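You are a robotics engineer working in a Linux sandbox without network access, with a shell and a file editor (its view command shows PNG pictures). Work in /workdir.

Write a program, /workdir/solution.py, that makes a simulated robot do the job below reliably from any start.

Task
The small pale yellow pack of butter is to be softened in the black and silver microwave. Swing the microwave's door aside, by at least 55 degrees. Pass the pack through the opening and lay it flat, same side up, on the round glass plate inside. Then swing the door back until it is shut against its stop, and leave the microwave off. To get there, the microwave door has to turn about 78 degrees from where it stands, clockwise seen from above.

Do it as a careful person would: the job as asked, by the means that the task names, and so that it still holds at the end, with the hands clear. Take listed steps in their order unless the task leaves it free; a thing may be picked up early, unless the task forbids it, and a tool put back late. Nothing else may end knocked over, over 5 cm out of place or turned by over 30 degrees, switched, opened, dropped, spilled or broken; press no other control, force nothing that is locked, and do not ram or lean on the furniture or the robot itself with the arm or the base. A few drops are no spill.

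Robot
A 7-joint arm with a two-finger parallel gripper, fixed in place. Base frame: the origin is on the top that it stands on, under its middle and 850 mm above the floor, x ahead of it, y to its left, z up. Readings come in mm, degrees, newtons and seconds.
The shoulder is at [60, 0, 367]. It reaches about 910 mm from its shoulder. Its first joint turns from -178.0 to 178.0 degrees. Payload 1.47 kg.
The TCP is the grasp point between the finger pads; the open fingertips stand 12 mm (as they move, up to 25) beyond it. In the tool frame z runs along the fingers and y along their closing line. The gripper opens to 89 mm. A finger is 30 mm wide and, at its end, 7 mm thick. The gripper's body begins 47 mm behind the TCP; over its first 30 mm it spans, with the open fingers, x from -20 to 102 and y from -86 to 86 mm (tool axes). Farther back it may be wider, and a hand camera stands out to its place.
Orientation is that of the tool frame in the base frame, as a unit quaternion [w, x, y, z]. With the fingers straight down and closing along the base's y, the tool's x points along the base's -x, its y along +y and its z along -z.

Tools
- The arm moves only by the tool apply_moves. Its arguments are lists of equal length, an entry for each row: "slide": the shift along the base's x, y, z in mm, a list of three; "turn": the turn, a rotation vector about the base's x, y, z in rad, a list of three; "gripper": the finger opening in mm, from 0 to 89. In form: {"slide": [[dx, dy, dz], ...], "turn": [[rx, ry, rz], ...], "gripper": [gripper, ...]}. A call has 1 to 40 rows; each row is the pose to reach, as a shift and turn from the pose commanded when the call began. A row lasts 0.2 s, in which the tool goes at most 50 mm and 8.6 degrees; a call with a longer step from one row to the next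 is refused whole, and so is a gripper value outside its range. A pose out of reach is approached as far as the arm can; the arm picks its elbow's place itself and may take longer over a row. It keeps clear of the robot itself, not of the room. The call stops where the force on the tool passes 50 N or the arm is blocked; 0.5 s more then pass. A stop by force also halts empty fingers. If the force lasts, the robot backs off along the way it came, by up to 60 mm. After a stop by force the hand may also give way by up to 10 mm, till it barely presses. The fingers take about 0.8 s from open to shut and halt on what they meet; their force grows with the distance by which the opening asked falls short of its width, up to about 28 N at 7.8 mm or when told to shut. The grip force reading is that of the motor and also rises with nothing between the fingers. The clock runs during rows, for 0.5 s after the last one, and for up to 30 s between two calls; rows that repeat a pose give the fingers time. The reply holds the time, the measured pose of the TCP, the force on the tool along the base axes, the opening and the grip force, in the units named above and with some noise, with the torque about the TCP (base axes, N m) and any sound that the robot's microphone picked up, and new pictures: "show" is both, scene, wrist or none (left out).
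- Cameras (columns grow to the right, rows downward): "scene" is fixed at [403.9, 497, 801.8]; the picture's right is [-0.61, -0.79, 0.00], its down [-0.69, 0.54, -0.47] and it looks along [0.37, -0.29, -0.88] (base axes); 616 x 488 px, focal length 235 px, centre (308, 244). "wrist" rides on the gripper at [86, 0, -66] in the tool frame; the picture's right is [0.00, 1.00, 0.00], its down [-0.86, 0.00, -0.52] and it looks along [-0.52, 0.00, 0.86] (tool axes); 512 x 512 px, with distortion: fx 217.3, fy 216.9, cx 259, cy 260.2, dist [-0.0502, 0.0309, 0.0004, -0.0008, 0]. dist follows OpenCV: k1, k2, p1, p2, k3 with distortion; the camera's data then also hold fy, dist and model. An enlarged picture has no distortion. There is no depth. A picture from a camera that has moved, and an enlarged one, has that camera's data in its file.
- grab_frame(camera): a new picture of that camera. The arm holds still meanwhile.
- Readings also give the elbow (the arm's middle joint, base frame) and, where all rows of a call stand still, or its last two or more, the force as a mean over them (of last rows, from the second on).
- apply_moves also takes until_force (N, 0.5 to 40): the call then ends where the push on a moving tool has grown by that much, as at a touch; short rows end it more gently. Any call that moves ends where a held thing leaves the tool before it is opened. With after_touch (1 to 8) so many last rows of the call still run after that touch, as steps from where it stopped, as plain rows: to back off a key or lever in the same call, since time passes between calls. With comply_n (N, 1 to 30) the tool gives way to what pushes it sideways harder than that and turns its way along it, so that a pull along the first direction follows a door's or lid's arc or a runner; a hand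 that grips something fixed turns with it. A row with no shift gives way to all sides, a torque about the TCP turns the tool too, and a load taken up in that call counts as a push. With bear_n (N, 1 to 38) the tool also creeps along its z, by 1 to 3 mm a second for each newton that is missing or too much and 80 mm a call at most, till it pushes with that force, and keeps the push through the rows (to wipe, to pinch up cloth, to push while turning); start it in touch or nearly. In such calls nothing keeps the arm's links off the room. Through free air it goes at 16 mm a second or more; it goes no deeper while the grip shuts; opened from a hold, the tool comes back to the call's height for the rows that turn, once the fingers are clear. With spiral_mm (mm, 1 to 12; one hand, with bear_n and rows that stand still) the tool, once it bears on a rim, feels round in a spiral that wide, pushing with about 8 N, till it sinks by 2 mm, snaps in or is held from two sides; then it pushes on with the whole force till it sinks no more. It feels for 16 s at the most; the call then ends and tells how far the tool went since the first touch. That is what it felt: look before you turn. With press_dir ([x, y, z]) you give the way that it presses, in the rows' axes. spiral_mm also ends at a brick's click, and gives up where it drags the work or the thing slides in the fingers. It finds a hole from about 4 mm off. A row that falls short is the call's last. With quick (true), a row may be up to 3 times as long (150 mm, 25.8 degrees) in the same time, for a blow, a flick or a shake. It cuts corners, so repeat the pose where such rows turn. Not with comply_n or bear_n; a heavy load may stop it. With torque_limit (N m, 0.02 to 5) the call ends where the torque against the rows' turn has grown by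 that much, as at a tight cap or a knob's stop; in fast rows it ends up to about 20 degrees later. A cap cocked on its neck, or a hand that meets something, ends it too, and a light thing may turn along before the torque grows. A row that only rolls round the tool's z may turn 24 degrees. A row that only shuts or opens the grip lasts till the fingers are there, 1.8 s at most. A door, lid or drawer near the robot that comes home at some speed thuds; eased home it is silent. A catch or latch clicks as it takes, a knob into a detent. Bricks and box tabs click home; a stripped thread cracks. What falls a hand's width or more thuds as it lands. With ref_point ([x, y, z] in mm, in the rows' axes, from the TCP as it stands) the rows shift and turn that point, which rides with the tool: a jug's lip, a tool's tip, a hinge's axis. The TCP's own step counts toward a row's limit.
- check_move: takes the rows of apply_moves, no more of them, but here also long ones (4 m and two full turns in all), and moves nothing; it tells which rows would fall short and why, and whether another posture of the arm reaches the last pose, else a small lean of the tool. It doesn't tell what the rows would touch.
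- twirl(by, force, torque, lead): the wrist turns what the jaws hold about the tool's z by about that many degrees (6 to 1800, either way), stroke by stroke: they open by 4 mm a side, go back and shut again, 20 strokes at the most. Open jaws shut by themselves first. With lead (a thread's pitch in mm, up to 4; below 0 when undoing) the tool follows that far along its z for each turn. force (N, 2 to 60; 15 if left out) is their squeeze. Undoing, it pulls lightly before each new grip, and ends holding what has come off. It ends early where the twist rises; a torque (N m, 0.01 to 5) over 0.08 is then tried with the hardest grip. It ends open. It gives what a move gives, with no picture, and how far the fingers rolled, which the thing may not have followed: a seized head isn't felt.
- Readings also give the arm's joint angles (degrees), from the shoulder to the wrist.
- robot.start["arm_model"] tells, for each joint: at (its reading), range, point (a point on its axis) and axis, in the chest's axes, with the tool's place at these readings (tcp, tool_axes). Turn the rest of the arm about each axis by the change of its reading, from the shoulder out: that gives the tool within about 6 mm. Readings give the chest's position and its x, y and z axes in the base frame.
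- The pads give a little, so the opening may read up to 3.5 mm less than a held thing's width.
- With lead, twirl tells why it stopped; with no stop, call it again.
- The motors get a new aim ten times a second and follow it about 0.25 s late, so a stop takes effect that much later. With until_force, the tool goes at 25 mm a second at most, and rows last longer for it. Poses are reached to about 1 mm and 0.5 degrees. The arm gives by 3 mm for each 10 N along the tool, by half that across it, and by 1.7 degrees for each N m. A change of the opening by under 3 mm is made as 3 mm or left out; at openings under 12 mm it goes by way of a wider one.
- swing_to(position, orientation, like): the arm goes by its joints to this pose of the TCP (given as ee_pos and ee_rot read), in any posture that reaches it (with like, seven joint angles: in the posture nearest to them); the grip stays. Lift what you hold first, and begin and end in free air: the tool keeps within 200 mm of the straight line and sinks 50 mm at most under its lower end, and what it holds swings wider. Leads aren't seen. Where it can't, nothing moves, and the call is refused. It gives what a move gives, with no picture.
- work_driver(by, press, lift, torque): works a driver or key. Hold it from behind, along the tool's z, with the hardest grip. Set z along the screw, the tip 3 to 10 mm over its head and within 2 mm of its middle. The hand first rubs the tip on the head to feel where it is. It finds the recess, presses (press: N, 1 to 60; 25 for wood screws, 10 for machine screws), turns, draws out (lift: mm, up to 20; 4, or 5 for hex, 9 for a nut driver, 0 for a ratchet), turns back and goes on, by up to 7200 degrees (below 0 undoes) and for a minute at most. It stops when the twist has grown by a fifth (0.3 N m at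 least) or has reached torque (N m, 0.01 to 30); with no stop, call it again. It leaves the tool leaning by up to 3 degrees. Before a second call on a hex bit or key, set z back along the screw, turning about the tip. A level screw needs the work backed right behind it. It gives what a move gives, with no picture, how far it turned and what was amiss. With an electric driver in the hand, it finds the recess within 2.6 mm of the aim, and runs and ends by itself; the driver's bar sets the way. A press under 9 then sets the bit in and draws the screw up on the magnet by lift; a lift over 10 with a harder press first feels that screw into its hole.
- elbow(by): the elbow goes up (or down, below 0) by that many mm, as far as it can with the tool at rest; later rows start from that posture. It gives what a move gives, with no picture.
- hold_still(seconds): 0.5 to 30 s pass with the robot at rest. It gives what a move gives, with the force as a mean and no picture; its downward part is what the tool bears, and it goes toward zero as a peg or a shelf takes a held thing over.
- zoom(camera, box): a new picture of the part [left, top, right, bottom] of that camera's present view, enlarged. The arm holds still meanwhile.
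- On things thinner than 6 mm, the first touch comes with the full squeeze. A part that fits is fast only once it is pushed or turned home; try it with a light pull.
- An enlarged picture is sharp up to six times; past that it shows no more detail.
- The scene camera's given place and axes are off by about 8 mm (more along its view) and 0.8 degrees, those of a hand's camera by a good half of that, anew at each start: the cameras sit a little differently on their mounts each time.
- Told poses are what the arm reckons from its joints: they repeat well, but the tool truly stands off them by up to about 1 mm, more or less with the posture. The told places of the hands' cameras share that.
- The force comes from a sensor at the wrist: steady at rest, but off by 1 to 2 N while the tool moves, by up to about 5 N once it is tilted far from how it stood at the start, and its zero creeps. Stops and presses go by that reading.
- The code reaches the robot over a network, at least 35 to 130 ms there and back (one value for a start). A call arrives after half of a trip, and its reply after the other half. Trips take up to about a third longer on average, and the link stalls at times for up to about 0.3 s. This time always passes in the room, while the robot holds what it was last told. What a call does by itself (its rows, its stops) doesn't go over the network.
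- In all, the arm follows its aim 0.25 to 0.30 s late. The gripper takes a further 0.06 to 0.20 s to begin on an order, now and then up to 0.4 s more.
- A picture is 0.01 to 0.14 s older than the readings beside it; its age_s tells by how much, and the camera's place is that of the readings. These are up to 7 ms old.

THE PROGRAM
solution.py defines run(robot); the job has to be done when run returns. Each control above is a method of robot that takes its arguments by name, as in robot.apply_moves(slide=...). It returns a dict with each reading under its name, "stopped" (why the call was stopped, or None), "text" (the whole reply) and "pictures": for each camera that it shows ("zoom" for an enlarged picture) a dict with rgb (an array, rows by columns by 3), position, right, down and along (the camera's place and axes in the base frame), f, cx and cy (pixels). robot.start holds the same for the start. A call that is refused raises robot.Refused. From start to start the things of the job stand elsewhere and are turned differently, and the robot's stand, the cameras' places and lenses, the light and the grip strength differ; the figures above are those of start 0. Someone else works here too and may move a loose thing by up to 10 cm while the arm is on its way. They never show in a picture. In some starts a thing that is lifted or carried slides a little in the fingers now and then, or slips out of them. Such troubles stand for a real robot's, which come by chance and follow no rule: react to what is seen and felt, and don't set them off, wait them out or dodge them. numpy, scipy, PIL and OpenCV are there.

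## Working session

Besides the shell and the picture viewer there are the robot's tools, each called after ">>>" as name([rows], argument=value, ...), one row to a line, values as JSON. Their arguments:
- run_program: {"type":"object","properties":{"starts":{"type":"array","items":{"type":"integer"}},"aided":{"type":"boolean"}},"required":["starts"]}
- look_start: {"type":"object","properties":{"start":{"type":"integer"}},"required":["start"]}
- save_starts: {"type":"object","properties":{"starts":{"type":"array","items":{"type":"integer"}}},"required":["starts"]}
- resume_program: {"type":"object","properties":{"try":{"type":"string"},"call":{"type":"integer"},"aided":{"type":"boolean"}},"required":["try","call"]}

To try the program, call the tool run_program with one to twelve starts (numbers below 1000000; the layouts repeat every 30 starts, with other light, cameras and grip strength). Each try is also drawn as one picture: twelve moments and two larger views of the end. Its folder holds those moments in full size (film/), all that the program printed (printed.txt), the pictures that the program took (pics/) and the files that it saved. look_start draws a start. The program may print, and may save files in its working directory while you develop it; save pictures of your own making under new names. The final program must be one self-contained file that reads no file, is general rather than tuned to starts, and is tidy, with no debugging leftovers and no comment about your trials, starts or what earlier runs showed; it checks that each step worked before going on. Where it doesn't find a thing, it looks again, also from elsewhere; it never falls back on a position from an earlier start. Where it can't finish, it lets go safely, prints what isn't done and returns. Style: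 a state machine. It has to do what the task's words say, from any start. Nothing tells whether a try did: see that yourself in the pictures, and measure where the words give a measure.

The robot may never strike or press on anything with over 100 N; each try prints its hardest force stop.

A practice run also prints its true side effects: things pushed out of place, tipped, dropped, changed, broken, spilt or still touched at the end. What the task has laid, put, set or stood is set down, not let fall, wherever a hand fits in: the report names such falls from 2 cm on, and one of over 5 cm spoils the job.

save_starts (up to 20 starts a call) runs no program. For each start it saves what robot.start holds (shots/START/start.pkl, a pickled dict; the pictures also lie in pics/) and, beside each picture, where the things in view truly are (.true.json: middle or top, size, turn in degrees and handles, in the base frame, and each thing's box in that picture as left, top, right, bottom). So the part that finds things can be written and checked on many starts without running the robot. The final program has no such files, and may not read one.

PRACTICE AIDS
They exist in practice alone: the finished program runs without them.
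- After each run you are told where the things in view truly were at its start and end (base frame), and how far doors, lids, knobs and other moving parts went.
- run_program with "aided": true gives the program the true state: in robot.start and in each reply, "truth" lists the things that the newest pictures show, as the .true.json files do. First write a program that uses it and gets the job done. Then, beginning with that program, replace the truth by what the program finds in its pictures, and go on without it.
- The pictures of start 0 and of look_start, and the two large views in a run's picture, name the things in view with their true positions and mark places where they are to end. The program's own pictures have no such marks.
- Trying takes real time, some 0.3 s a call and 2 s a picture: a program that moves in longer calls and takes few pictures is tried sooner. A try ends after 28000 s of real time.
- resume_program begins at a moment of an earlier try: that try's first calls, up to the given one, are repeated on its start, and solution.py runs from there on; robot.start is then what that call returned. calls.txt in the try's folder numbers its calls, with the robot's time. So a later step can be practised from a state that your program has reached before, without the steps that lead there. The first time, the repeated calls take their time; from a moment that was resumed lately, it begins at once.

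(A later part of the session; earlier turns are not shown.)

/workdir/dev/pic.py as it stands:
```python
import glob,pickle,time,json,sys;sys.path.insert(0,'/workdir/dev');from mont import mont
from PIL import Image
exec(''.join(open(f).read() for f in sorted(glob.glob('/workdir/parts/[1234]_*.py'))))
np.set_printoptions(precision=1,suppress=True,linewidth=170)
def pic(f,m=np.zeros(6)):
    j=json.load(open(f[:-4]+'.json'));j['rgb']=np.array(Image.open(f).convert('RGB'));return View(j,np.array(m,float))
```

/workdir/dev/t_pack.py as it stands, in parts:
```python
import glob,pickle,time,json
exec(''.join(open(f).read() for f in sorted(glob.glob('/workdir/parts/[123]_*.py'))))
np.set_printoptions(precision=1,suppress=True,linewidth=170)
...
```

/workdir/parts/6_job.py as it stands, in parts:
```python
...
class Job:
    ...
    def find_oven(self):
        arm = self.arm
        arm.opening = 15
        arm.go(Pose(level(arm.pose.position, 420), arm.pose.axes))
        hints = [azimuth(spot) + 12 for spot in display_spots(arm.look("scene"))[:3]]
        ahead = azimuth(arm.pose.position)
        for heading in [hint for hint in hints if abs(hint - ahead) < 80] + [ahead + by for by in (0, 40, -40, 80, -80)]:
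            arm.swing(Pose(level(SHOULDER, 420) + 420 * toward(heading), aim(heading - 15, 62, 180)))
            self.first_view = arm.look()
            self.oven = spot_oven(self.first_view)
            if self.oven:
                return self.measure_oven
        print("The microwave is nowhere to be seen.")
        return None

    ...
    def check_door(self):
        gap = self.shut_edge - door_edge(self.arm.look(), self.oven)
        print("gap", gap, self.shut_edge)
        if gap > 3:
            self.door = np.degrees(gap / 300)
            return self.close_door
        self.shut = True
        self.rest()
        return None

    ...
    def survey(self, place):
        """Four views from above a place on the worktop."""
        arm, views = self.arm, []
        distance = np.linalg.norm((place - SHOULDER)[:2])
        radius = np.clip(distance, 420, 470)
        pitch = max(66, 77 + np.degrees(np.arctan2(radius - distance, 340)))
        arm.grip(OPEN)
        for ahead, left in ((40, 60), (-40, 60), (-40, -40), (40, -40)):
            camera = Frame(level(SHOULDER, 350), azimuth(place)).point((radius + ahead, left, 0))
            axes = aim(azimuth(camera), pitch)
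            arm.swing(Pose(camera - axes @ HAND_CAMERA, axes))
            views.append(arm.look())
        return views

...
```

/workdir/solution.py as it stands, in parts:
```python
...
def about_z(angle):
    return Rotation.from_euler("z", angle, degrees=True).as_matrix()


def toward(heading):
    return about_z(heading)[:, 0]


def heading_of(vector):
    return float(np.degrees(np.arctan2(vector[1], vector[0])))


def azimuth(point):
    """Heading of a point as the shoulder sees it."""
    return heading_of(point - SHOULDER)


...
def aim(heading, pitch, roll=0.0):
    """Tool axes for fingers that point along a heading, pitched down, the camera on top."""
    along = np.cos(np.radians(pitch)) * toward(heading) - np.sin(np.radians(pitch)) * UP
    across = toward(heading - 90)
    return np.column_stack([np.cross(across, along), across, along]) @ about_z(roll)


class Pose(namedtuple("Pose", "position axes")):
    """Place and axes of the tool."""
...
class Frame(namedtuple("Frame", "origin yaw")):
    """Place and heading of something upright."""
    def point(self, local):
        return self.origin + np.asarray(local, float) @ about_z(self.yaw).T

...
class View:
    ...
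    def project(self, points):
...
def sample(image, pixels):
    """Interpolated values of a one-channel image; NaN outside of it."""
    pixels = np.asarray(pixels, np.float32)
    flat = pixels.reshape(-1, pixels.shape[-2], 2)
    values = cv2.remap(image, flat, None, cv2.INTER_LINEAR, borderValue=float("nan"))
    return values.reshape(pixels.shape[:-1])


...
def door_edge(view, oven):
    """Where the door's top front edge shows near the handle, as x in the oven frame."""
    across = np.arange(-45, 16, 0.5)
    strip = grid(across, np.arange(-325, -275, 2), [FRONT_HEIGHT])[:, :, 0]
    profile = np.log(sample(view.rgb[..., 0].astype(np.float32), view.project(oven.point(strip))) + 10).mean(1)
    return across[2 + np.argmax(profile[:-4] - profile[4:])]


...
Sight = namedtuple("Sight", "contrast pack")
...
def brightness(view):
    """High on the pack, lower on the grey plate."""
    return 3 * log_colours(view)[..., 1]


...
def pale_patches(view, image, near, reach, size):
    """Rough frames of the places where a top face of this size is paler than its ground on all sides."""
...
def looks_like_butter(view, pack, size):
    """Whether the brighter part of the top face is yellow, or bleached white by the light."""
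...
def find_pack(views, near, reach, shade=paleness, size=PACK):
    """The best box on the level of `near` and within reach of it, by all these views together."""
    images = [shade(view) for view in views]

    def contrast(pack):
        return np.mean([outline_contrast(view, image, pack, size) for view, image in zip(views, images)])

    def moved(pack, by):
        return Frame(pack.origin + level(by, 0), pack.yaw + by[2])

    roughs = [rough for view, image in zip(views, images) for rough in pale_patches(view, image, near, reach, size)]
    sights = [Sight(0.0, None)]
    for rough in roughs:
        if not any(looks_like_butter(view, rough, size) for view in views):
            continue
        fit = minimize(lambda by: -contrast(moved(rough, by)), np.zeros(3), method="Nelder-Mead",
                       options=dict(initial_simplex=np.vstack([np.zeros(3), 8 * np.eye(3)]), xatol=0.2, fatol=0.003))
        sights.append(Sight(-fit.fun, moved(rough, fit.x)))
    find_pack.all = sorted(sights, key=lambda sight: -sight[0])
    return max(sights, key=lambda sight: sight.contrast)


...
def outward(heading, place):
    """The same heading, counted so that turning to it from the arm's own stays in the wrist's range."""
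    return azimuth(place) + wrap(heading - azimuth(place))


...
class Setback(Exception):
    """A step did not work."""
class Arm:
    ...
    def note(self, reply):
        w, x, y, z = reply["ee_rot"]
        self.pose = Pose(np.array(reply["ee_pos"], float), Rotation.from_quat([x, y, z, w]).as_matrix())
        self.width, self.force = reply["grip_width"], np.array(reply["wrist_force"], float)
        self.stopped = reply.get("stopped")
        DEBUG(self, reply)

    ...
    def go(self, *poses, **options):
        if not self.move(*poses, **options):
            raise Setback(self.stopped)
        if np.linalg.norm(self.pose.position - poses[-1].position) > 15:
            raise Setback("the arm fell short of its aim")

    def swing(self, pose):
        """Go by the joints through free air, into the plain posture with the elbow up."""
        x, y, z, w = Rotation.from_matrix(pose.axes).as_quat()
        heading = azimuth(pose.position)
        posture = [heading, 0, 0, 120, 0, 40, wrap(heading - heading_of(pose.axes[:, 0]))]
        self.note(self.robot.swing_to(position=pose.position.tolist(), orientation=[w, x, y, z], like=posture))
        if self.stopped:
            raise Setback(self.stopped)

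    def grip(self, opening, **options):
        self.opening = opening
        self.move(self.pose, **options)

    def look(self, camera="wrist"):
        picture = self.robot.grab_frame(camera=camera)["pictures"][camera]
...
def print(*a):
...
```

View /workdir/view/m.png

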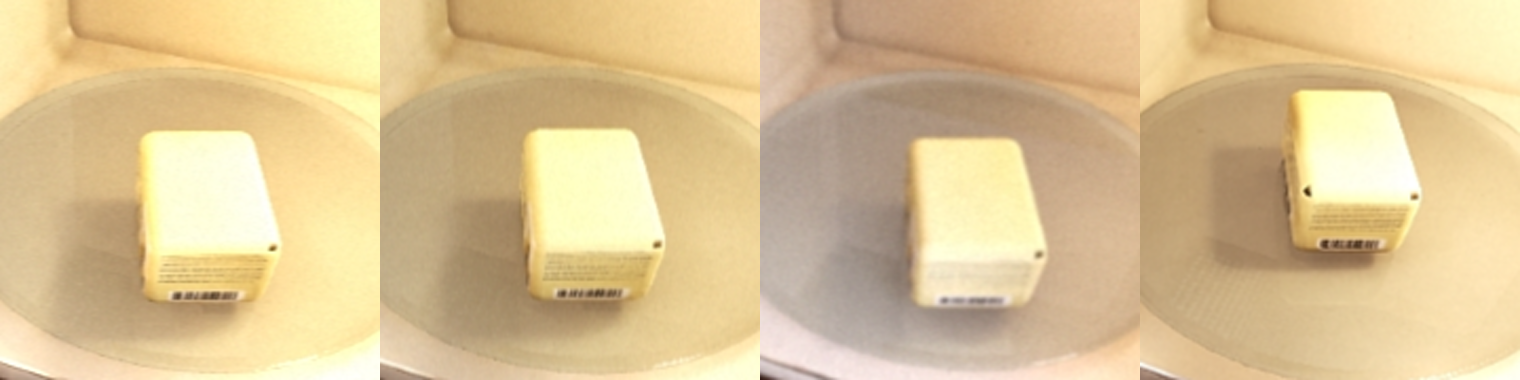

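```bash
cd /workdir && cat > dev/ed.py <<'EOF'
def sub(f,a,b,n=1):
    s=open(f).read();assert a in s,(f,a);open(f,'w').write(s.replace(a,b) if n==0 else s.replace(a,b,n))
def cut(f,a,b,new):
    s=open(f).read();i=s.index(a);j=s.index(b,i) if b else len(s);open(f,'w').write(s[:i]+new+s[j:])
H,O,P,R,A,J=['/workdir/parts/'+n+'.py' for n in('1_head','2_oven','3_pack','4_room','5_arm','6_job')]
EOF
python3 - <<'EOF'
exec(open('dev/ed.py').read())
cut(P,'    roughs = [rough for view',None,'''    roughs = []
    for view, image in zip(views, images):
        for patch in pale_patches(view, image, near, reach, size):
            known = any(np.linalg.norm(patch.origin - rough.origin) < 12 for _, rough in roughs)
            if not known and looks_like_butter(view, patch, size):
                nearer = toward(heading_of(view.position - patch.origin))
                trials = [Frame(patch.origin - back * nearer, patch.yaw + turn)
                          for back in (0, 12, 24) for turn in range(0, 180, 15)]
                roughs.append(best_of(Sight(contrast(trial), trial) for trial in trials))
    sights = [Sight(0.0, None)]
    for _, rough in sorted(roughs, key=lambda sight: -sight.contrast)[:6]:
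        fit = minimize(lambda by: -contrast(moved(rough, by)), np.zeros(3), method="Nelder-Mead",
                       options=dict(initial_simplex=np.vstack([np.zeros(3), 6 * np.eye(3)]), xatol=0.2, fatol=0.003))
        sights.append(Sight(-fit.fun, moved(rough, fit.x)))
    find_pack.all = sorted(sights, key=lambda sight: -sight[0])
    return best_of(sights)
''')
sub(P,'''    def moved(pack, by):''','''    def best_of(sights):
        return max(sights, key=lambda sight: sight.contrast)

    def moved(pack, by):''')
sub(P,'return 3 * log_colours','return 5 * log_colours')
sub(O,"np.log(sample(view.rgb[..., 0].astype(np.float32), view.project(oven.point(strip))) + 10).mean(1)","sample(view.rgb[..., 0].astype(np.float32), view.project(oven.point(strip))).mean(1)")
cut(A,'    def swing','    def grip','''    def swing(self, pose):
        """Go through free air into the plain elbow-up posture, or in a straight line where that is refused."""
        x, y, z, w = Rotation.from_matrix(pose.axes).as_quat()
        start, end = (outward(heading_of(axes[:, 0]), position) for position, axes in (self.pose, pose))
        posture = [azimuth(pose.position), 0, 0, 120, 0, 40, azimuth(pose.position) - end]
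        try:
            self.note(self.robot.swing_to(position=pose.position.tolist(), orientation=[w, x, y, z], like=posture))
        except self.robot.Refused:
            print("swing refused")
            self.go(Pose((self.pose.position + pose.position) / 2, about_z((end - start) / 2) @ self.pose.axes), pose)
        if self.stopped:
            raise Setback(self.stopped)

''')
sub(J,"420 * toward(heading), aim(heading - 15, 62, 180)","445 * toward(heading), aim(heading - 20, 62, 180)")
sub(J,"azimuth(spot) + 12","azimuth(spot) + 15")
sub(J,"np.clip(distance, 420, 470)","np.clip(distance, 450, 470)")
sub(J,"((40, 60), (-40, 60), (-40, -40), (40, -40))","((45, 55), (-30, 55), (-30, -45), (45, -45))")
sub(J,"if gap > 3:","if gap > 6:")
EOF
python3 /tmp/d.py | head -8;  python3 dev/t_pack.py | cut -c1-150; cat parts/*.py > solution.py
```

```text
runs/011_start81/pics/081_wrist.png [255 255 223] [254 253 216] [193 167 125] [255 234 165]
[[(0.69, 57), (0.34, 111)], [(0.33, 135), (0.23, 169)], [(0.71, 56), (0.43, 180)], [(0.65, 57), (0.34, 112)], [(0.74, 53), (0.38, 111)]]
runs/012_start81/pics/084_wrist.png [255 255 199] [255 255 188] [174 150 112] [235 208 148]
[[(0.83, 51), (0.35, 173)], [(0.67, 51), (0.28, 178)], [(0.78, 51), (0.39, 169)], [(0.83, 51), (0.36, 174)], [(0.86, 51), (0.39, 113)]]
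runs/009_start21/pics/048_wrist.png [255 241 177] [235 221 187] [211 179 147] [166 153 144]
[[(0.82, 56), (0.46, 168)], [(0.86, 56), (0.39, 172)], [(0.64, 59), (0.4, 168)], [(0.86, 56), (0.45, 170)], [(0.84, 56), (0.48, 168)]]
runs/012_start63/pics/081_wrist.png [254 255 209] [255 253 195] [168 137 102] [248 221 168]
[[(0.52, 10), (0.32, 97)], [(0.35, 142), (0.29, 5)], [(0.52, 17), (0.37, 110)], [(0.52, 10), (0.27, 152)], [(0.54, 10), (0.27, 184)]]
0: 0.96/0.39 (2 -19 -1) | 1: 0.65/0.55 (-3 1 1) | 2: 0.86/0.36 (8 17 0) | 3: 0.96/0.24 (1 -2 0) | 4: 0.90/0.22 (-10 -10 -1)
5: 0.91/0.48 (10 -11 1) | 6: 0.80/0.44 (25 -12 -1) | 7: 0.95/0.57 (-26 -1 1) | 8: 0.93/0.47 (-6 1 1) | 9: 0.83/0.46 (-12 8 0)
10: 0.87/0.52 (2 -1 -0) | 11: 0.81/0.48 (8 2 -1) | 12: 0.78/0.42 (5 1 -1) | 13: 0.79/0.39 (2 0 1) | 14: 0.68/0.68 (-357 -453 66)
15: 0.82/0.48 (-20 7 1) | 16: 0.82/0.54 (-9 12 -0) | 17: 0.88/0.41 (-7 4 0) | 18: 0.81/0.51 (7 -12 0) | 19: 0.82/0.55 (14 -32 1)
20: 0.80/0.00 (-7 -11 -1) | 21: 0.84/0.51 (10 16 1) | 22: 0.72/0.36 (-22 23 -1) | 23: 0.57/0.47 (-4 7 -4) | 24: 0.85/0.46 (-13 13 2)
25: 0.66/0.00 (-4 15 -1) | 26: 0.92/0.46 (-27 -13 1) | 27: 0.69/0.63 (-20 2 -2) | 28: 0.81/0.48 (-1 -26 0) | 29: 0.85/0.43 (-7 7 0)
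33 0.92/0.30 (0 0 1) 2.0s || 0.87/0.45 (1 0 0) | 0.92/0.58 (1 1 2) | 0.93/0.69 (-0 -0 1) | 0.98/0.46 (-0 -0 0)
37 0.96/0.32 (1 -0 0) 1.9s || 0.95/0.41 (0 -2 0) | 0.98/0.23 (2 0 0) | 0.99/0.14 (-0 1 0) | 0.94/0.44 (1 -0 1)
38 0.99/0.04 (-1 -0 0) 1.4s || 0.99/0.00 (0 -0 -0) | 0.99/0.32 (-0 1 1) | 1.00/0.00 (-2 0 0) | 0.99/0.00 (-1 -1 1)
40 0.95/0.38 (-1 -0 0) 1.7s || 0.93/0.27 (-1 -0 0) | 0.94/0.39 (-1 -0 0) | 0.96/0.53 (-1 -0 0) | 0.97/0.44 (-1 -0 -0)
41 0.96/0.35 (1 2 -1) 2.1s || 0.92/0.37 (1 2 -0) | 0.97/0.47 (0 2 -1) | 0.99/0.43 (1 1 -1) | 0.96/0.46 (1 2 -0)
44 0.94/0.34 (-0 -0 0) 2.1s || 0.89/0.35 (-1 1 0) | 0.93/0.39 (0 0 0) | 0.99/0.55 (1 -1 0) | 0.96/0.59 (-1 -1 0)
46 0.95/0.14 (0 1 1) 1.7s || 0.94/0.18 (1 2 1) | 0.99/0.34 (-0 1 0) | 0.98/0.00 (-0 -0 -0) | 0.96/0.23 (1 0 1)
51 0.83/0.30 (1 -0 1) 1.9s || 0.86/0.00 (2 -0 -0) | 0.87/0.40 (3 1 -0) | 0.86/0.00 (0 -0 1) | 0.83/0.00 (-1 -1 0)
54 0.95/0.20 (0 0 1) 2.0s || 0.98/0.18 (1 -0 0) | 0.99/0.14 (1 1 1) | 0.88/0.21 (1 1 0) | 0.98/0.28 (-1 -1 1)
55 0.98/0.00 (0 -1 -1) 1.3s || 0.98/0.00 (0 -1 -0) | 0.97/0.00 (-1 -1 -1) | 0.99/0.00 (-0 -2 -1) | 0.98/0.00 (1 -2 -0)
57 0.97/0.14 (0 1 -0) 1.7s || 0.95/0.11 (1 2 -0) | 0.99/0.13 (-1 2 0) | 0.99/0.00 (-0 1 -0) | 0.98/0.00 (1 1 -0)
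58 0.96/0.34 (0 0 0) 2.0s || 0.93/0.25 (1 0 -0) | 0.97/0.28 (-0 1 0) | 0.99/0.25 (-0 -0 -0) | 0.98/0.40 (0 -1 0)
21 0.83/0.34 (0 1 1) 1.7s || 0.85/0.45 (2 0 0) | 0.89/0.30 (2 2 1) | 0.85/0.27 (-0 1 1) | 0.82/0.00 (-1 1 0)
23 0.75/0.40 (-1 0 -0) 2.1s || 0.74/0.47 (-1 -0 -1) | 0.71/0.48 (-1 0 -1) | 0.83/0.75 (-1 1 1) | 0.74/0.49 (-1 1 0)
t4 0.79/0.41 (1 -1 -0) 1.9s || 0.78/0.43 (0 -1 -0) | 0.82/0.00 (1 -2 -0) | 0.84/0.50 (2 -2 -0) | 0.78/0.37 (1 0 0)
t6 0.79/0.11 (-0 1 0) 1.7s || 0.77/0.12 (-0 -1 -1) | 0.77/0.10 (0 1 -0) | 0.85/0.11 (0 0 1) | 0.79/0.12 (-0 1 -0)
```

```bash
cd /workdir && wc -l parts/*.py solution.py && cat parts/1_head.py parts/2_oven.py
```

```text
  151 parts/1_head.py
  103 parts/2_oven.py
  106 parts/3_pack.py
  149 parts/4_room.py
   60 parts/5_arm.py
  368 parts/6_job.py
   19 parts/7_debug.py
  956 solution.py
 1912 total
"""Put the pack of butter on the microwave's glass plate and shut the door.

Lengths are in mm, angles in degrees, forces in N. The oven frame has its origin
on the worktop under the door's hinge, x into the oven, y along the front away
from the handle, and z up.
"""
from collections import Counter, namedtuple

import cv2
import numpy as np
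from scipy.optimize import least_squares, minimize
from scipy.spatial import cKDTree
from scipy.spatial.transform import Rotation

# The microwave, in the oven frame. A mark is a bright print on the black front.
Mark = namedtuple("Mark", "middle width height")
DISPLAY = Mark(np.array([-0.7, -432.4, 249.5]), 62.0, 25.0)
LOGO = Mark(np.array([-1.0, -181.0, 39.5]), 66.0, 12.0)
HANDLE = np.array([-38.0, -347.0, 228.0])
DIAL = np.array([-22.0, -431.0, 157.0])
PLATE, PLATE_RADIUS = np.array([194.0, -195.0, 52.0]), 150.0
FRONT_WIDTH, FRONT_HEIGHT, DOOR_WIDTH, DOOR_THICKNESS = 484.0, 290.0, 373.0, 28.0
DOOR_OPEN = 78.0

# The pack's way, in the oven frame: round the corner, along the front, to the stage before the opening.
CORNER = np.array([-134.0, -563.0, 0.0])
LANE = np.array([[-104.0, -503.0, 0.0], [-104.0, -293.0, 0.0]])
STAGE = np.array([-79.0, -243.0, 0.0])
REST = np.array([-224.0, -293.0, 380.0])

PACK = np.array([100.0, 65.0, 40.0])
TOP_GRIP_HEIGHT = 28.0
LOW_GRIP_HEIGHT, LOW_GRIP_BEHIND, LOW_GRIP_PITCH = 31.0, 24.0, 33.0

# The robot. The hand is a set of boxes in the tool frame.
UP = np.array([0.0, 0.0, 1.0])
SHOULDER, LOW_REACH = np.array([60.0, 0.0, 367.0]), 845.0
HAND_CAMERA = np.array([86.0, 0.0, -66.0])
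OPEN, PACK_GRIP, AROUND_HANDLE, SHUT_TIP = 89.0, 57.0, 45.0, 24.0
HAND_BODY = [[(-37, -52, -190), (37, 52, -48)], [(-55, -55, -300), (55, 55, -190)],
             [(30, -15, -125), (108, 15, -62)], [(-57, -30, -122), (-30, 30, -82)]]
OPEN_HAND = np.array(HAND_BODY + [[(-16, -57, -25), (16, 57, 16)], [(-18, -72, -40), (18, 72, -25)],
                                  [(-20, -86, -85), (20, 86, -40)]])
SHUT_HAND = np.array(HAND_BODY + [[(-16, -8, 0), (16, 8, 24)], [(-16, -14, -15), (16, 14, 0)],
                                  [(-18, -35, -30), (18, 35, -15)], [(-20, -55, -85), (20, 55, -30)]])
HAND_IN_PICTURE = [[(0, 380), (65, 370), (125, 280), (180, 290), (185, 365), (125, 470), (0, 512)],
                   [(512, 380), (445, 370), (385, 280), (328, 290), (322, 365), (380, 470), (512, 512)],
                   [(0, 410), (512, 410), (512, 512), (0, 512)]]


# ---------------------------------------------------------------- geometry

def about_z(angle):
    return Rotation.from_euler("z", angle, degrees=True).as_matrix()


def toward(heading):
    return about_z(heading)[:, 0]


def heading_of(vector):
    return float(np.degrees(np.arctan2(vector[1], vector[0])))


def azimuth(point):
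    """Heading of a point as the shoulder sees it."""
    return heading_of(point - SHOULDER)


def wrap(angle, period=360.0):
    return (angle + period / 2) % period - period / 2


def level(point, z):
    return np.array([point[0], point[1], z], float)


def aim(heading, pitch, roll=0.0):
    """Tool axes for fingers that point along a heading, pitched down, the camera on top."""
    along = np.cos(np.radians(pitch)) * toward(heading) - np.sin(np.radians(pitch)) * UP
    across = toward(heading - 90)
    return np.column_stack([np.cross(across, along), across, along]) @ about_z(roll)


class Pose(namedtuple("Pose", "position axes")):
    """Place and axes of the tool."""

    def shifted(self, by):
        return Pose(self.position + by, self.axes)


class Frame(namedtuple("Frame", "origin yaw")):
    """Place and heading of something upright."""

    def point(self, local):
        return self.origin + np.asarray(local, float) @ about_z(self.yaw).T

    def local(self, point):
        return (np.asarray(point, float) - self.origin) @ about_z(self.yaw)

    def turned(self, angle):
        return Frame(self.origin, self.yaw + angle)


class View:
    """A picture with its camera. A mount error is a shift and a turn in the camera's own axes."""

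    def __init__(self, picture, mount=np.zeros(6)):
        self.picture, self.rgb = picture, picture["rgb"]
        told = np.column_stack([picture["right"], picture["down"], picture["along"]])
        self.position = np.asarray(picture["position"]) + told @ mount[:3]
        self.axes = told @ Rotation.from_rotvec(mount[3:], degrees=True).as_matrix()
        self.focal = np.array([picture["f"], picture.get("fy", picture["f"])])
        self.centre = np.array([picture["cx"], picture["cy"]]) - 0.5
        self.dist = np.array(picture.get("dist", np.zeros(5)), float)

    def project(self, points):
        seen = (np.asarray(points) - self.position) @ self.axes
        xy = np.clip(seen[..., :2] / np.maximum(seen[..., 2:], 1e-3), -5, 5)
        x, y = xy[..., 0], xy[..., 1]
        k1, k2, p1, p2, k3 = self.dist
        r2 = x * x + y * y
        gain = 1 + r2 * (k1 + r2 * (k2 + r2 * k3))
        bent = np.stack([x * gain + 2 * p1 * x * y + p2 * (r2 + 2 * x * x),
                         y * gain + 2 * p2 * x * y + p1 * (r2 + 2 * y * y)], -1)
        return bent * self.focal + self.centre

    def rays(self, pixels):
        pixels = np.asarray(pixels, float)
        bent = ((pixels - self.centre) / self.focal).reshape(-1, 1, 2)
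        xy = cv2.undistortPoints(bent, np.eye(3), self.dist)[:, 0]
        return (np.column_stack([xy, np.ones(len(xy))]) @ self.axes.T).reshape(pixels.shape[:-1] + (3,))

    def at_height(self, pixels, z):
        """Where the rays of these pixels meet a level plane below the camera."""
        rays = self.rays(pixels)
        return self.position + rays * (z - self.position[2]) / np.minimum(rays[..., 2:], -0.02)


def sample(image, pixels):
    """Interpolated values of a one-channel image; NaN outside of it."""
    pixels = np.asarray(pixels, np.float32)
    flat = pixels.reshape(-1, pixels.shape[-2], 2)
    values = cv2.remap(image, flat, None, cv2.INTER_LINEAR, borderValue=float("nan"))
    return values.reshape(pixels.shape[:-1])


def grid(*axes):
    return np.stack(np.meshgrid(*axes, indexing="ij"), -1)


# ---------------------------------------------------------------- finding the microwave

def whiteness(view):
    return view.rgb[..., 1:].min(-1).astype(np.float32)


def display_spots(view):
    """Places where cyan light could be the display, the brightest first."""
    rgb = view.rgb.astype(int)
    cyan = rgb[..., 1:].min(-1) - rgb[..., 0]
    glow = (cyan > 18) & (rgb[..., 2] > 100)
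    count, labels = cv2.connectedComponents(cv2.dilate(glow.astype(np.uint8), np.ones((7, 7), np.uint8)))
    spots = []
    for label in range(1, count):
        rows, columns = np.nonzero(glow & (labels == label))
        spot = view.at_height([columns.mean(), rows.mean()], DISPLAY.middle[2])
        if len(rows) >= 6 and np.linalg.norm(spot - SHOULDER) < 1200:
            spots.append((cyan[rows, columns].sum(), spot))
    return [spot for _, spot in sorted(spots, key=lambda s: -s[0])[:5]]


def mark_contrast(view, white, frame, mark, shifts):
    """How much brighter than its black ground a mark is, for each of its possible shifts."""
    along = np.linspace(-0.4, 0.4, 9) * mark.width
    inside = grid([0], along, [0]).reshape(-1, 3)
    around = np.vstack([grid([0], along[::2], [-mark.height, mark.height]).reshape(-1, 3),
                        grid([0], [-mark.width / 2 - 11, mark.width / 2 + 11], [0]).reshape(-1, 3)])
    points = mark.middle + shifts[:, None] + np.vstack([inside, around])
    values = sample(white, view.project(frame.point(points)))
    bright = np.sort(values[:, :len(inside)], 1)[:, 1:-2].mean(1)
    dark = np.sort(values[:, len(inside):], 1)[:, -4:].mean(1)
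    return np.nan_to_num(bright - 1.5 * dark, nan=-255)


def best_shift(view, white, frame, mark, reach):
    steps = np.arange(-reach, reach + 1, 3.0)
    shifts = grid([0], steps, steps).reshape(-1, 3)
    contrast = mark_contrast(view, white, frame, mark, shifts)
    return contrast.max(), shifts[contrast.argmax()]


def spot_oven(view):
    """A rough oven frame from the display and the door's logo in one view, or None."""
    white = cv2.GaussianBlur(whiteness(view), (0, 0), 0.8)
    best, found = 25.0, None
    for spot in display_spots(view):
        for yaw in heading_of(spot - view.position) + np.arange(-75, 75, 1.5):
            frame = Frame(spot - about_z(yaw) @ DISPLAY.middle, yaw)
            score = min(best_shift(view, white, frame, LOGO, 12)[0],
                        best_shift(view, white, frame, DISPLAY, 6)[0])
            if score > best:
                best, found = score, frame
    return found


def mark_pixel(view, frame, mark, reach):
    """The pixel of a mark's middle near where the frame puts it, or None."""
    white = whiteness(view)
    contrast, shift = best_shift(view, cv2.GaussianBlur(white, (0, 0), 0.8), frame, mark, reach)
    if contrast < 20:
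        return None
    middle = mark.middle + shift
    half_width, half_height = mark.width / 2 + 10, mark.height / 2 + 7
    patch = grid([0], np.arange(-half_width, half_width + 0.1), np.arange(-half_height, half_height + 0.1))[0]
    for _ in range(3):
        values = np.nan_to_num(sample(white, view.project(frame.point(middle + patch))))
        weight = np.clip(values / np.percentile(values, 95) - 0.4, 0, 0.3)
        middle = middle + (patch * weight[..., None]).sum((0, 1)) / weight.sum()
    return view.project(frame.point(middle))


def fit_oven(pictures, rough):
    """The oven frame and the hand camera's mount error that best explain the marks, or None."""
    likely_error = np.array([30, 30, 5, 3.5, 3.5, 4.5, 0.5, 0.5, 0.5])
    best = guess = np.r_[rough.origin[:2], rough.yaw, np.zeros(6)]
    sights = []

    def frame(x):
        return Frame(level(x, 0), x[2])

    def misses(x, seen):
        pixels = [View(picture, x[3:]).project(frame(x).point(mark.middle)) - pixel
                  for picture, mark, pixel in seen]
        return np.concatenate([np.ravel(pixels) / 0.5, (x - guess) / likely_error])

    for picture in pictures:
        for mark, reach in ((DISPLAY, 60), (LOGO, 24)):
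            pixel = mark_pixel(View(picture, best[3:]), frame(best), mark, reach)
            if pixel is not None:
                more = sights + [(picture, mark, pixel)]
                fit = least_squares(misses, best, args=(more,))
                if np.abs(fit.fun).max() < 5:
                    best, sights = fit.x, more
    displays, logos = (sum(sight[1] is mark for sight in sights) for mark in (DISPLAY, LOGO))
    return (frame(best), best[3:]) if displays >= 3 and logos >= 2 else None


def door_edge(view, oven):
    """Where the door's top front edge shows near the handle, as x in the oven frame."""
    across = np.arange(-45, 16, 0.5)
    strip = grid(across, np.arange(-325, -275, 2), [FRONT_HEIGHT])[:, :, 0]
    profile = sample(view.rgb[..., 0].astype(np.float32), view.project(oven.point(strip))).mean(1)
    return across[2 + np.argmax(profile[:-4] - profile[4:])]
```

```bash
cd /workdir && cat parts/3_pack.py parts/4_room.py
```

```text
# ---------------------------------------------------------------- finding the pack

Sight = namedtuple("Sight", "contrast pack")


def log_colours(view):
    return np.log(cv2.GaussianBlur(view.rgb.astype(np.float32), (0, 0), 0.7) + 12)


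def paleness(view):
    """High on the pack, low on the brown worktop."""
    red, green, blue = cv2.split(log_colours(view))
    return green - 0.4 * red


def brightness(view):
    """High on the pack, lower on the grey plate."""
    return 5 * log_colours(view)[..., 1]


def step_across(view, image, corners):
    """How much of the outline of these corners shows as a step down outward, from -1 to 1."""
    hull = cv2.convexHull(view.project(corners).astype(np.float32))[:, 0]
    edges = np.roll(hull, -1, 0) - hull
    lengths = np.linalg.norm(edges, axis=1) + 1e-6
    outward = edges[:, None, ::-1] * [1, -1] / lengths[:, None, None] * max(1.5, lengths.sum() / 110)
    pixels = hull[:, None] + edges[:, None] * np.linspace(0.1, 0.9, 12)[:, None]
    steps = sum(sample(image, pixels - k * outward) - sample(image, pixels + k * outward) for k in (0.4, 1.0))
    return float(np.average(np.nan_to_num(np.tanh(steps / 0.6)).mean(1), weights=lengths))


def outline_contrast(view, image, pack, size):
    """How well a box at this place and its top face stand out."""
    corners = pack.point(grid([-0.49, 0.49], [-0.49, 0.49], [0.03, 0.97]).reshape(-1, 3) * size)
    return (step_across(view, image, corners) + step_across(view, image, corners[1::2])) / 2


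def pale_patches(view, image, near, reach, size):
    """Rough frames of the places where a top face of this size is paler than its ground on all sides."""
    cell = 4.0
    steps = np.arange(-reach - 80, reach + 80, cell)
    places = near + grid(steps, steps, [size[2]])[:, :, 0]
    flat = sample(image, view.project(places))
    seen = np.isfinite(flat) & (np.linalg.norm(places - near, axis=-1) < reach + size[2])
    flat = np.nan_to_num(flat, nan=float(image.mean()))

    def mean_over(part):
        return cv2.filter2D(flat, -1, part / part.sum())

    offsets = grid(*[np.arange(-80, 81, cell)] * 2, [0])[:, :, 0]
    yaws, responses = np.arange(0, 180, 15), []
    for yaw in yaws:
        x, y, _ = np.moveaxis(offsets @ about_z(yaw), -1, 0)
        long, wide = np.abs(x) < size[0] / 2, np.abs(y) < size[1] / 2
        sides = [mean_over(beside & (np.abs(way - length / 2 - 11) < 8))
                 for way, length, beside in ((x, size[0], wide), (-x, size[0], wide),
                                             (y, size[1], long), (-y, size[1], long))]
        responses.append(mean_over(long & wide) - np.sort(sides, 0)[2:].mean(0))
    response, best_yaw = np.max(responses, 0) * seen, yaws[np.argmax(responses, 0)]
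    peaks = np.argwhere((response >= cv2.dilate(response, np.ones((9, 9)))) & (response > 0.03))
    peaks = sorted(map(tuple, peaks), key=lambda peak: -response[peak])[:12]
    return [Frame(level(places[peak], near[2]), best_yaw[peak]) for peak in peaks]


def looks_like_butter(view, pack, size):
    """Whether the brighter part of the top face is yellow, or bleached white by the light."""
    top = grid(np.linspace(-0.4, 0.4, 9), np.linspace(-0.4, 0.4, 7), [1]).reshape(-1, 3) * size
    channels = cv2.split(log_colours(view))
    colours = np.stack([sample(channel, view.project(pack.point(top))) for channel in channels], -1)
    if np.isnan(colours).any():
        return False
    red, green, blue = np.median(colours[colours[:, 1] >= np.median(colours[:, 1])], 0)
    return green - red > -0.3 and (green - blue > 0.12 or green > channels[1].max() - 0.15)


def find_pack(views, near, reach, shade=paleness, size=PACK):
    """The best box on the level of `near` and within reach of it, by all these views together."""
    images = [shade(view) for view in views]

    def contrast(pack):
        return np.mean([outline_contrast(view, image, pack, size) for view, image in zip(views, images)])

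    def best_of(sights):
        return max(sights, key=lambda sight: sight.contrast)

    def moved(pack, by):
        return Frame(pack.origin + level(by, 0), pack.yaw + by[2])

    roughs = []
    for view, image in zip(views, images):
        for patch in pale_patches(view, image, near, reach, size):
            known = any(np.linalg.norm(patch.origin - rough.origin) < 12 for _, rough in roughs)
            if not known and looks_like_butter(view, patch, size):
                nearer = toward(heading_of(view.position - patch.origin))
                trials = [Frame(patch.origin - back * nearer, patch.yaw + turn)
                          for back in (0, 12, 24) for turn in range(0, 180, 15)]
                roughs.append(best_of(Sight(contrast(trial), trial) for trial in trials))
    sights = [Sight(0.0, None)]
    for _, rough in sorted(roughs, key=lambda sight: -sight.contrast)[:6]:
        fit = minimize(lambda by: -contrast(moved(rough, by)), np.zeros(3), method="Nelder-Mead",
                       options=dict(initial_simplex=np.vstack([np.zeros(3), 6 * np.eye(3)]), xatol=0.2, fatol=0.003))
        sights.append(Sight(-fit.fun, moved(rough, fit.x)))
    find_pack.all = sorted(sights, key=lambda sight: -sight[0])
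    return best_of(sights)


# ---------------------------------------------------------------- keeping clear of other things

def height_map(view, others):
    """Each pixel's height, by sweeping a level plane till the other views match; NaN if low or unsure."""
    clear = np.ones(view.rgb.shape[:2], np.uint8)
    for part in HAND_IN_PICTURE:
        cv2.fillPoly(clear, [np.array(part)], 0)

    def texture(of):
        colours = log_colours(of)
        return colours - cv2.GaussianBlur(colours, (0, 0), 3)

    def local_product(a, b):
        return cv2.blur(cv2.transform(a * b, np.ones((1, 3))), (7, 7))

    size = clear.shape[::-1]
    coarse = grid(np.arange(3.5, size[0], 8), np.arange(3.5, size[1], 8)).swapaxes(0, 1)
    own, theirs = texture(view), [texture(other) for other in others]
    own_power = local_product(own, own) + 2e-3
    heights = np.r_[-900, -600, -400, -300, -200, -150, -110, -80, -60, -45, -30, -20, np.arange(-12, 220, 4.0)]
    agreement = []
    for height in heights:
        plane = view.at_height(coarse, height)
        total, count = 0, 0
        for other, image in zip(others, theirs):
            pixels = cv2.resize(other.project(plane).astype(np.float32), size)
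            warped = cv2.remap(image, pixels, None, cv2.INTER_LINEAR)
            seen = cv2.remap(clear, pixels, None, cv2.INTER_NEAREST)
            total += seen * local_product(own, warped) / np.sqrt(own_power * (local_product(warped, warped) + 2e-3))
            count += seen
        agreement.append(total / np.maximum(count, 1) * (count >= 2))
    agreement = np.array(agreement)
    best, height = agreement.max(0), heights[agreement.argmax(0)]
    sure = (best > 0.7) & (best > agreement[heights <= 8].max(0) + 0.15) & (height > 15) & (height < heights[-1])
    sure &= cv2.erode(clear, np.ones((9, 9)), borderValue=0) > 0
    return np.where(sure, height, np.nan).astype(np.float32)


def things_around(views, pack, maps=None):
    """Points on whatever stands on the worktop, but for the pack, that three views agree on."""
    maps = maps or [height_map(view, [other for other in views if other is not view]) for view in views]
    clouds = [np.zeros((0, 3))]
    for view, heights in zip(views, maps):
        rows, columns = np.nonzero(np.isfinite(heights[::2, ::2]))
        if 0 < len(rows) < 32000:
            cloud = view.at_height(2 * np.column_stack([columns, rows]), heights[2 * rows, 2 * columns][:, None])
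            votes = sum(np.abs(sample(theirs, other.project(cloud).round()) - cloud[:, 2]) < 9
                        for other, theirs in zip(views, maps))
            clouds.append(cloud[votes >= 3])
    points = np.unique(np.round(np.vstack(clouds) / 5), axis=0) * 5
    points = points[(np.abs(pack.local(points) - PACK * UP / 2) > PACK / 2 + [24, 24, 20]).any(1)]
    points = points[cKDTree(points).query_ball_point(points, 20, return_length=True) >= 14]
    return np.vstack([points, points - 15 * UP])


def oven_points(oven, door_angle):
    """Points on the microwave's control panel, side, front and open door."""
    heights = np.arange(10, FRONT_HEIGHT + 1, 14)
    panel = grid([0], np.arange(-FRONT_WIDTH, -DOOR_WIDTH, 14), heights)
    dial = DIAL + grid([0], [-20, 0, 20], [-20, 0, 20])
    side = grid(np.arange(0, 200, 14), [-FRONT_WIDTH], heights)
    front = grid([DOOR_THICKNESS], np.arange(-DOOR_WIDTH, 0, 14), heights).reshape(-1, 3)
    body = np.vstack([part.reshape(-1, 3) for part in (panel, dial, side, front)])
    return np.vstack([oven.point(body), oven.turned(-door_angle).point(front)])


def between(start, poses, step, turn):
    """The poses of a path in steps no longer than these."""
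    path = []
    for end in poses:
        shift = end.position - start.position
        twist = Rotation.from_matrix(end.axes @ start.axes.T).as_rotvec(degrees=True)
        count = int(max(1, np.ceil(np.linalg.norm(shift) / step), np.ceil(np.linalg.norm(twist) / turn)))
        for part in np.arange(1, count + 1) / count:
            path.append(Pose(start.position + part * shift,
                             Rotation.from_rotvec(part * twist, degrees=True).as_matrix() @ start.axes))
        start = end
    return path


def clearance(points, hand, poses):
    """The least distance, up to 40 mm, between the points and the hand on its way through these poses."""
    least = 40.0
    for position, axes in [poses[0]] + between(poses[0], poses[1:], 20, 15):
        local = (points - position) @ axes
        local = local[((local > hand[:, 0].min(0) - least) & (local < hand[:, 1].max(0) + least)).all(1), None]
        gaps = np.maximum(np.maximum(hand[:, 0] - local, local - hand[:, 1]), 0)
        least = np.linalg.norm(gaps, axis=-1).min(initial=least)
    return least


def outward(heading, place):
    """The same heading, counted so that turning to it from the arm's own stays in the wrist's range."""
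    return azimuth(place) + wrap(heading - azimuth(place))


def beside(oven, place):
    return oven.local(place)[1] < -FRONT_WIDTH


def route_to_stage(oven, place, heading):
    """Poses that carry the pack, held from above, low over the worktop to the front of the opening."""
    corner, stage = oven.point(CORNER), oven.point(STAGE)
    lane = [oven.point(spot) for spot in LANE]
    heading = outward(heading, place)
    if beside(oven, place):
        along = outward(oven.yaw + 90, corner)
        stops = [(corner, heading), (corner, (heading + along) / 2), (corner, along), (lane[0], along)]
        heading = along
    else:
        stops = []
    stops += [(lane[1], heading), (stage, (heading + azimuth(stage)) / 2), (stage, azimuth(stage))]
    return [Pose(level(spot, TOP_GRIP_HEIGHT + 10), aim(way, 90)) for spot, way in stops]


def plan_grip(points, oven, pack):
    """(clearance, pose) of the best grip on the pack from above."""
    plans = []
    for heading in (pack.yaw, pack.yaw + 180):
        if abs(wrap(heading - azimuth(pack.origin))) > 160:
            continue
        for shift in (0, -14, 14):
            pose = Pose(level(pack.origin + shift * toward(heading), TOP_GRIP_HEIGHT), aim(heading, 90))
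            carry = route_to_stage(oven, pose.position, heading)[:-3]
            room = clearance(points, OPEN_HAND, [pose.shifted(200 * UP), pose, pose.shifted(10 * UP), *carry])
            effort = abs(shift) / 3 + abs(wrap(heading - oven.yaw - 60)) / 60
            plans.append((min(room, 25) - effort, room, pose))
    return max(plans, key=lambda plan: plan[0])[1:]


def plan_drag(points, pack, pull):
    """(clearance, pose) of the shut fingers, leaning aside, with their tip on the pack's top."""
    plans = []
    points = points[np.linalg.norm(points - pack.origin, axis=1) < 400]
    for swivel in (-60, -30, 0, 30, 60):
        for lean in (-48, -30, 30, 48):
            axes = aim(azimuth(pack.origin) + swivel, 90) @ Rotation.from_euler("x", lean, degrees=True).as_matrix()
            for spot in grid([-30, -15, 0, 15, 30], [-18, -9, 0, 9, 18], [PACK[2]]).reshape(-1, 3):
                pose = Pose(pack.point(spot) - SHUT_TIP * axes[:, 2], axes)
                room = clearance(points, SHUT_HAND, [pose])
                plans.append((min(room, 15) - np.hypot(spot[0] / 5, spot[1] / 3) - abs(swivel) / 30, pose))
    best = []
    for merit, pose in sorted(plans, key=lambda plan: -plan[0])[:25]:
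        entry = pose.shifted(8 * UP - 60 * pose.axes[:, 2])
        room = clearance(points, SHUT_HAND, [entry.shifted(150 * UP), entry, pose.shifted(8 * UP), pose, pose.shifted(pull)])
        best.append((merit + min(room, 15), room, pose))
    return max(best, key=lambda plan: plan[0])[1:]
```

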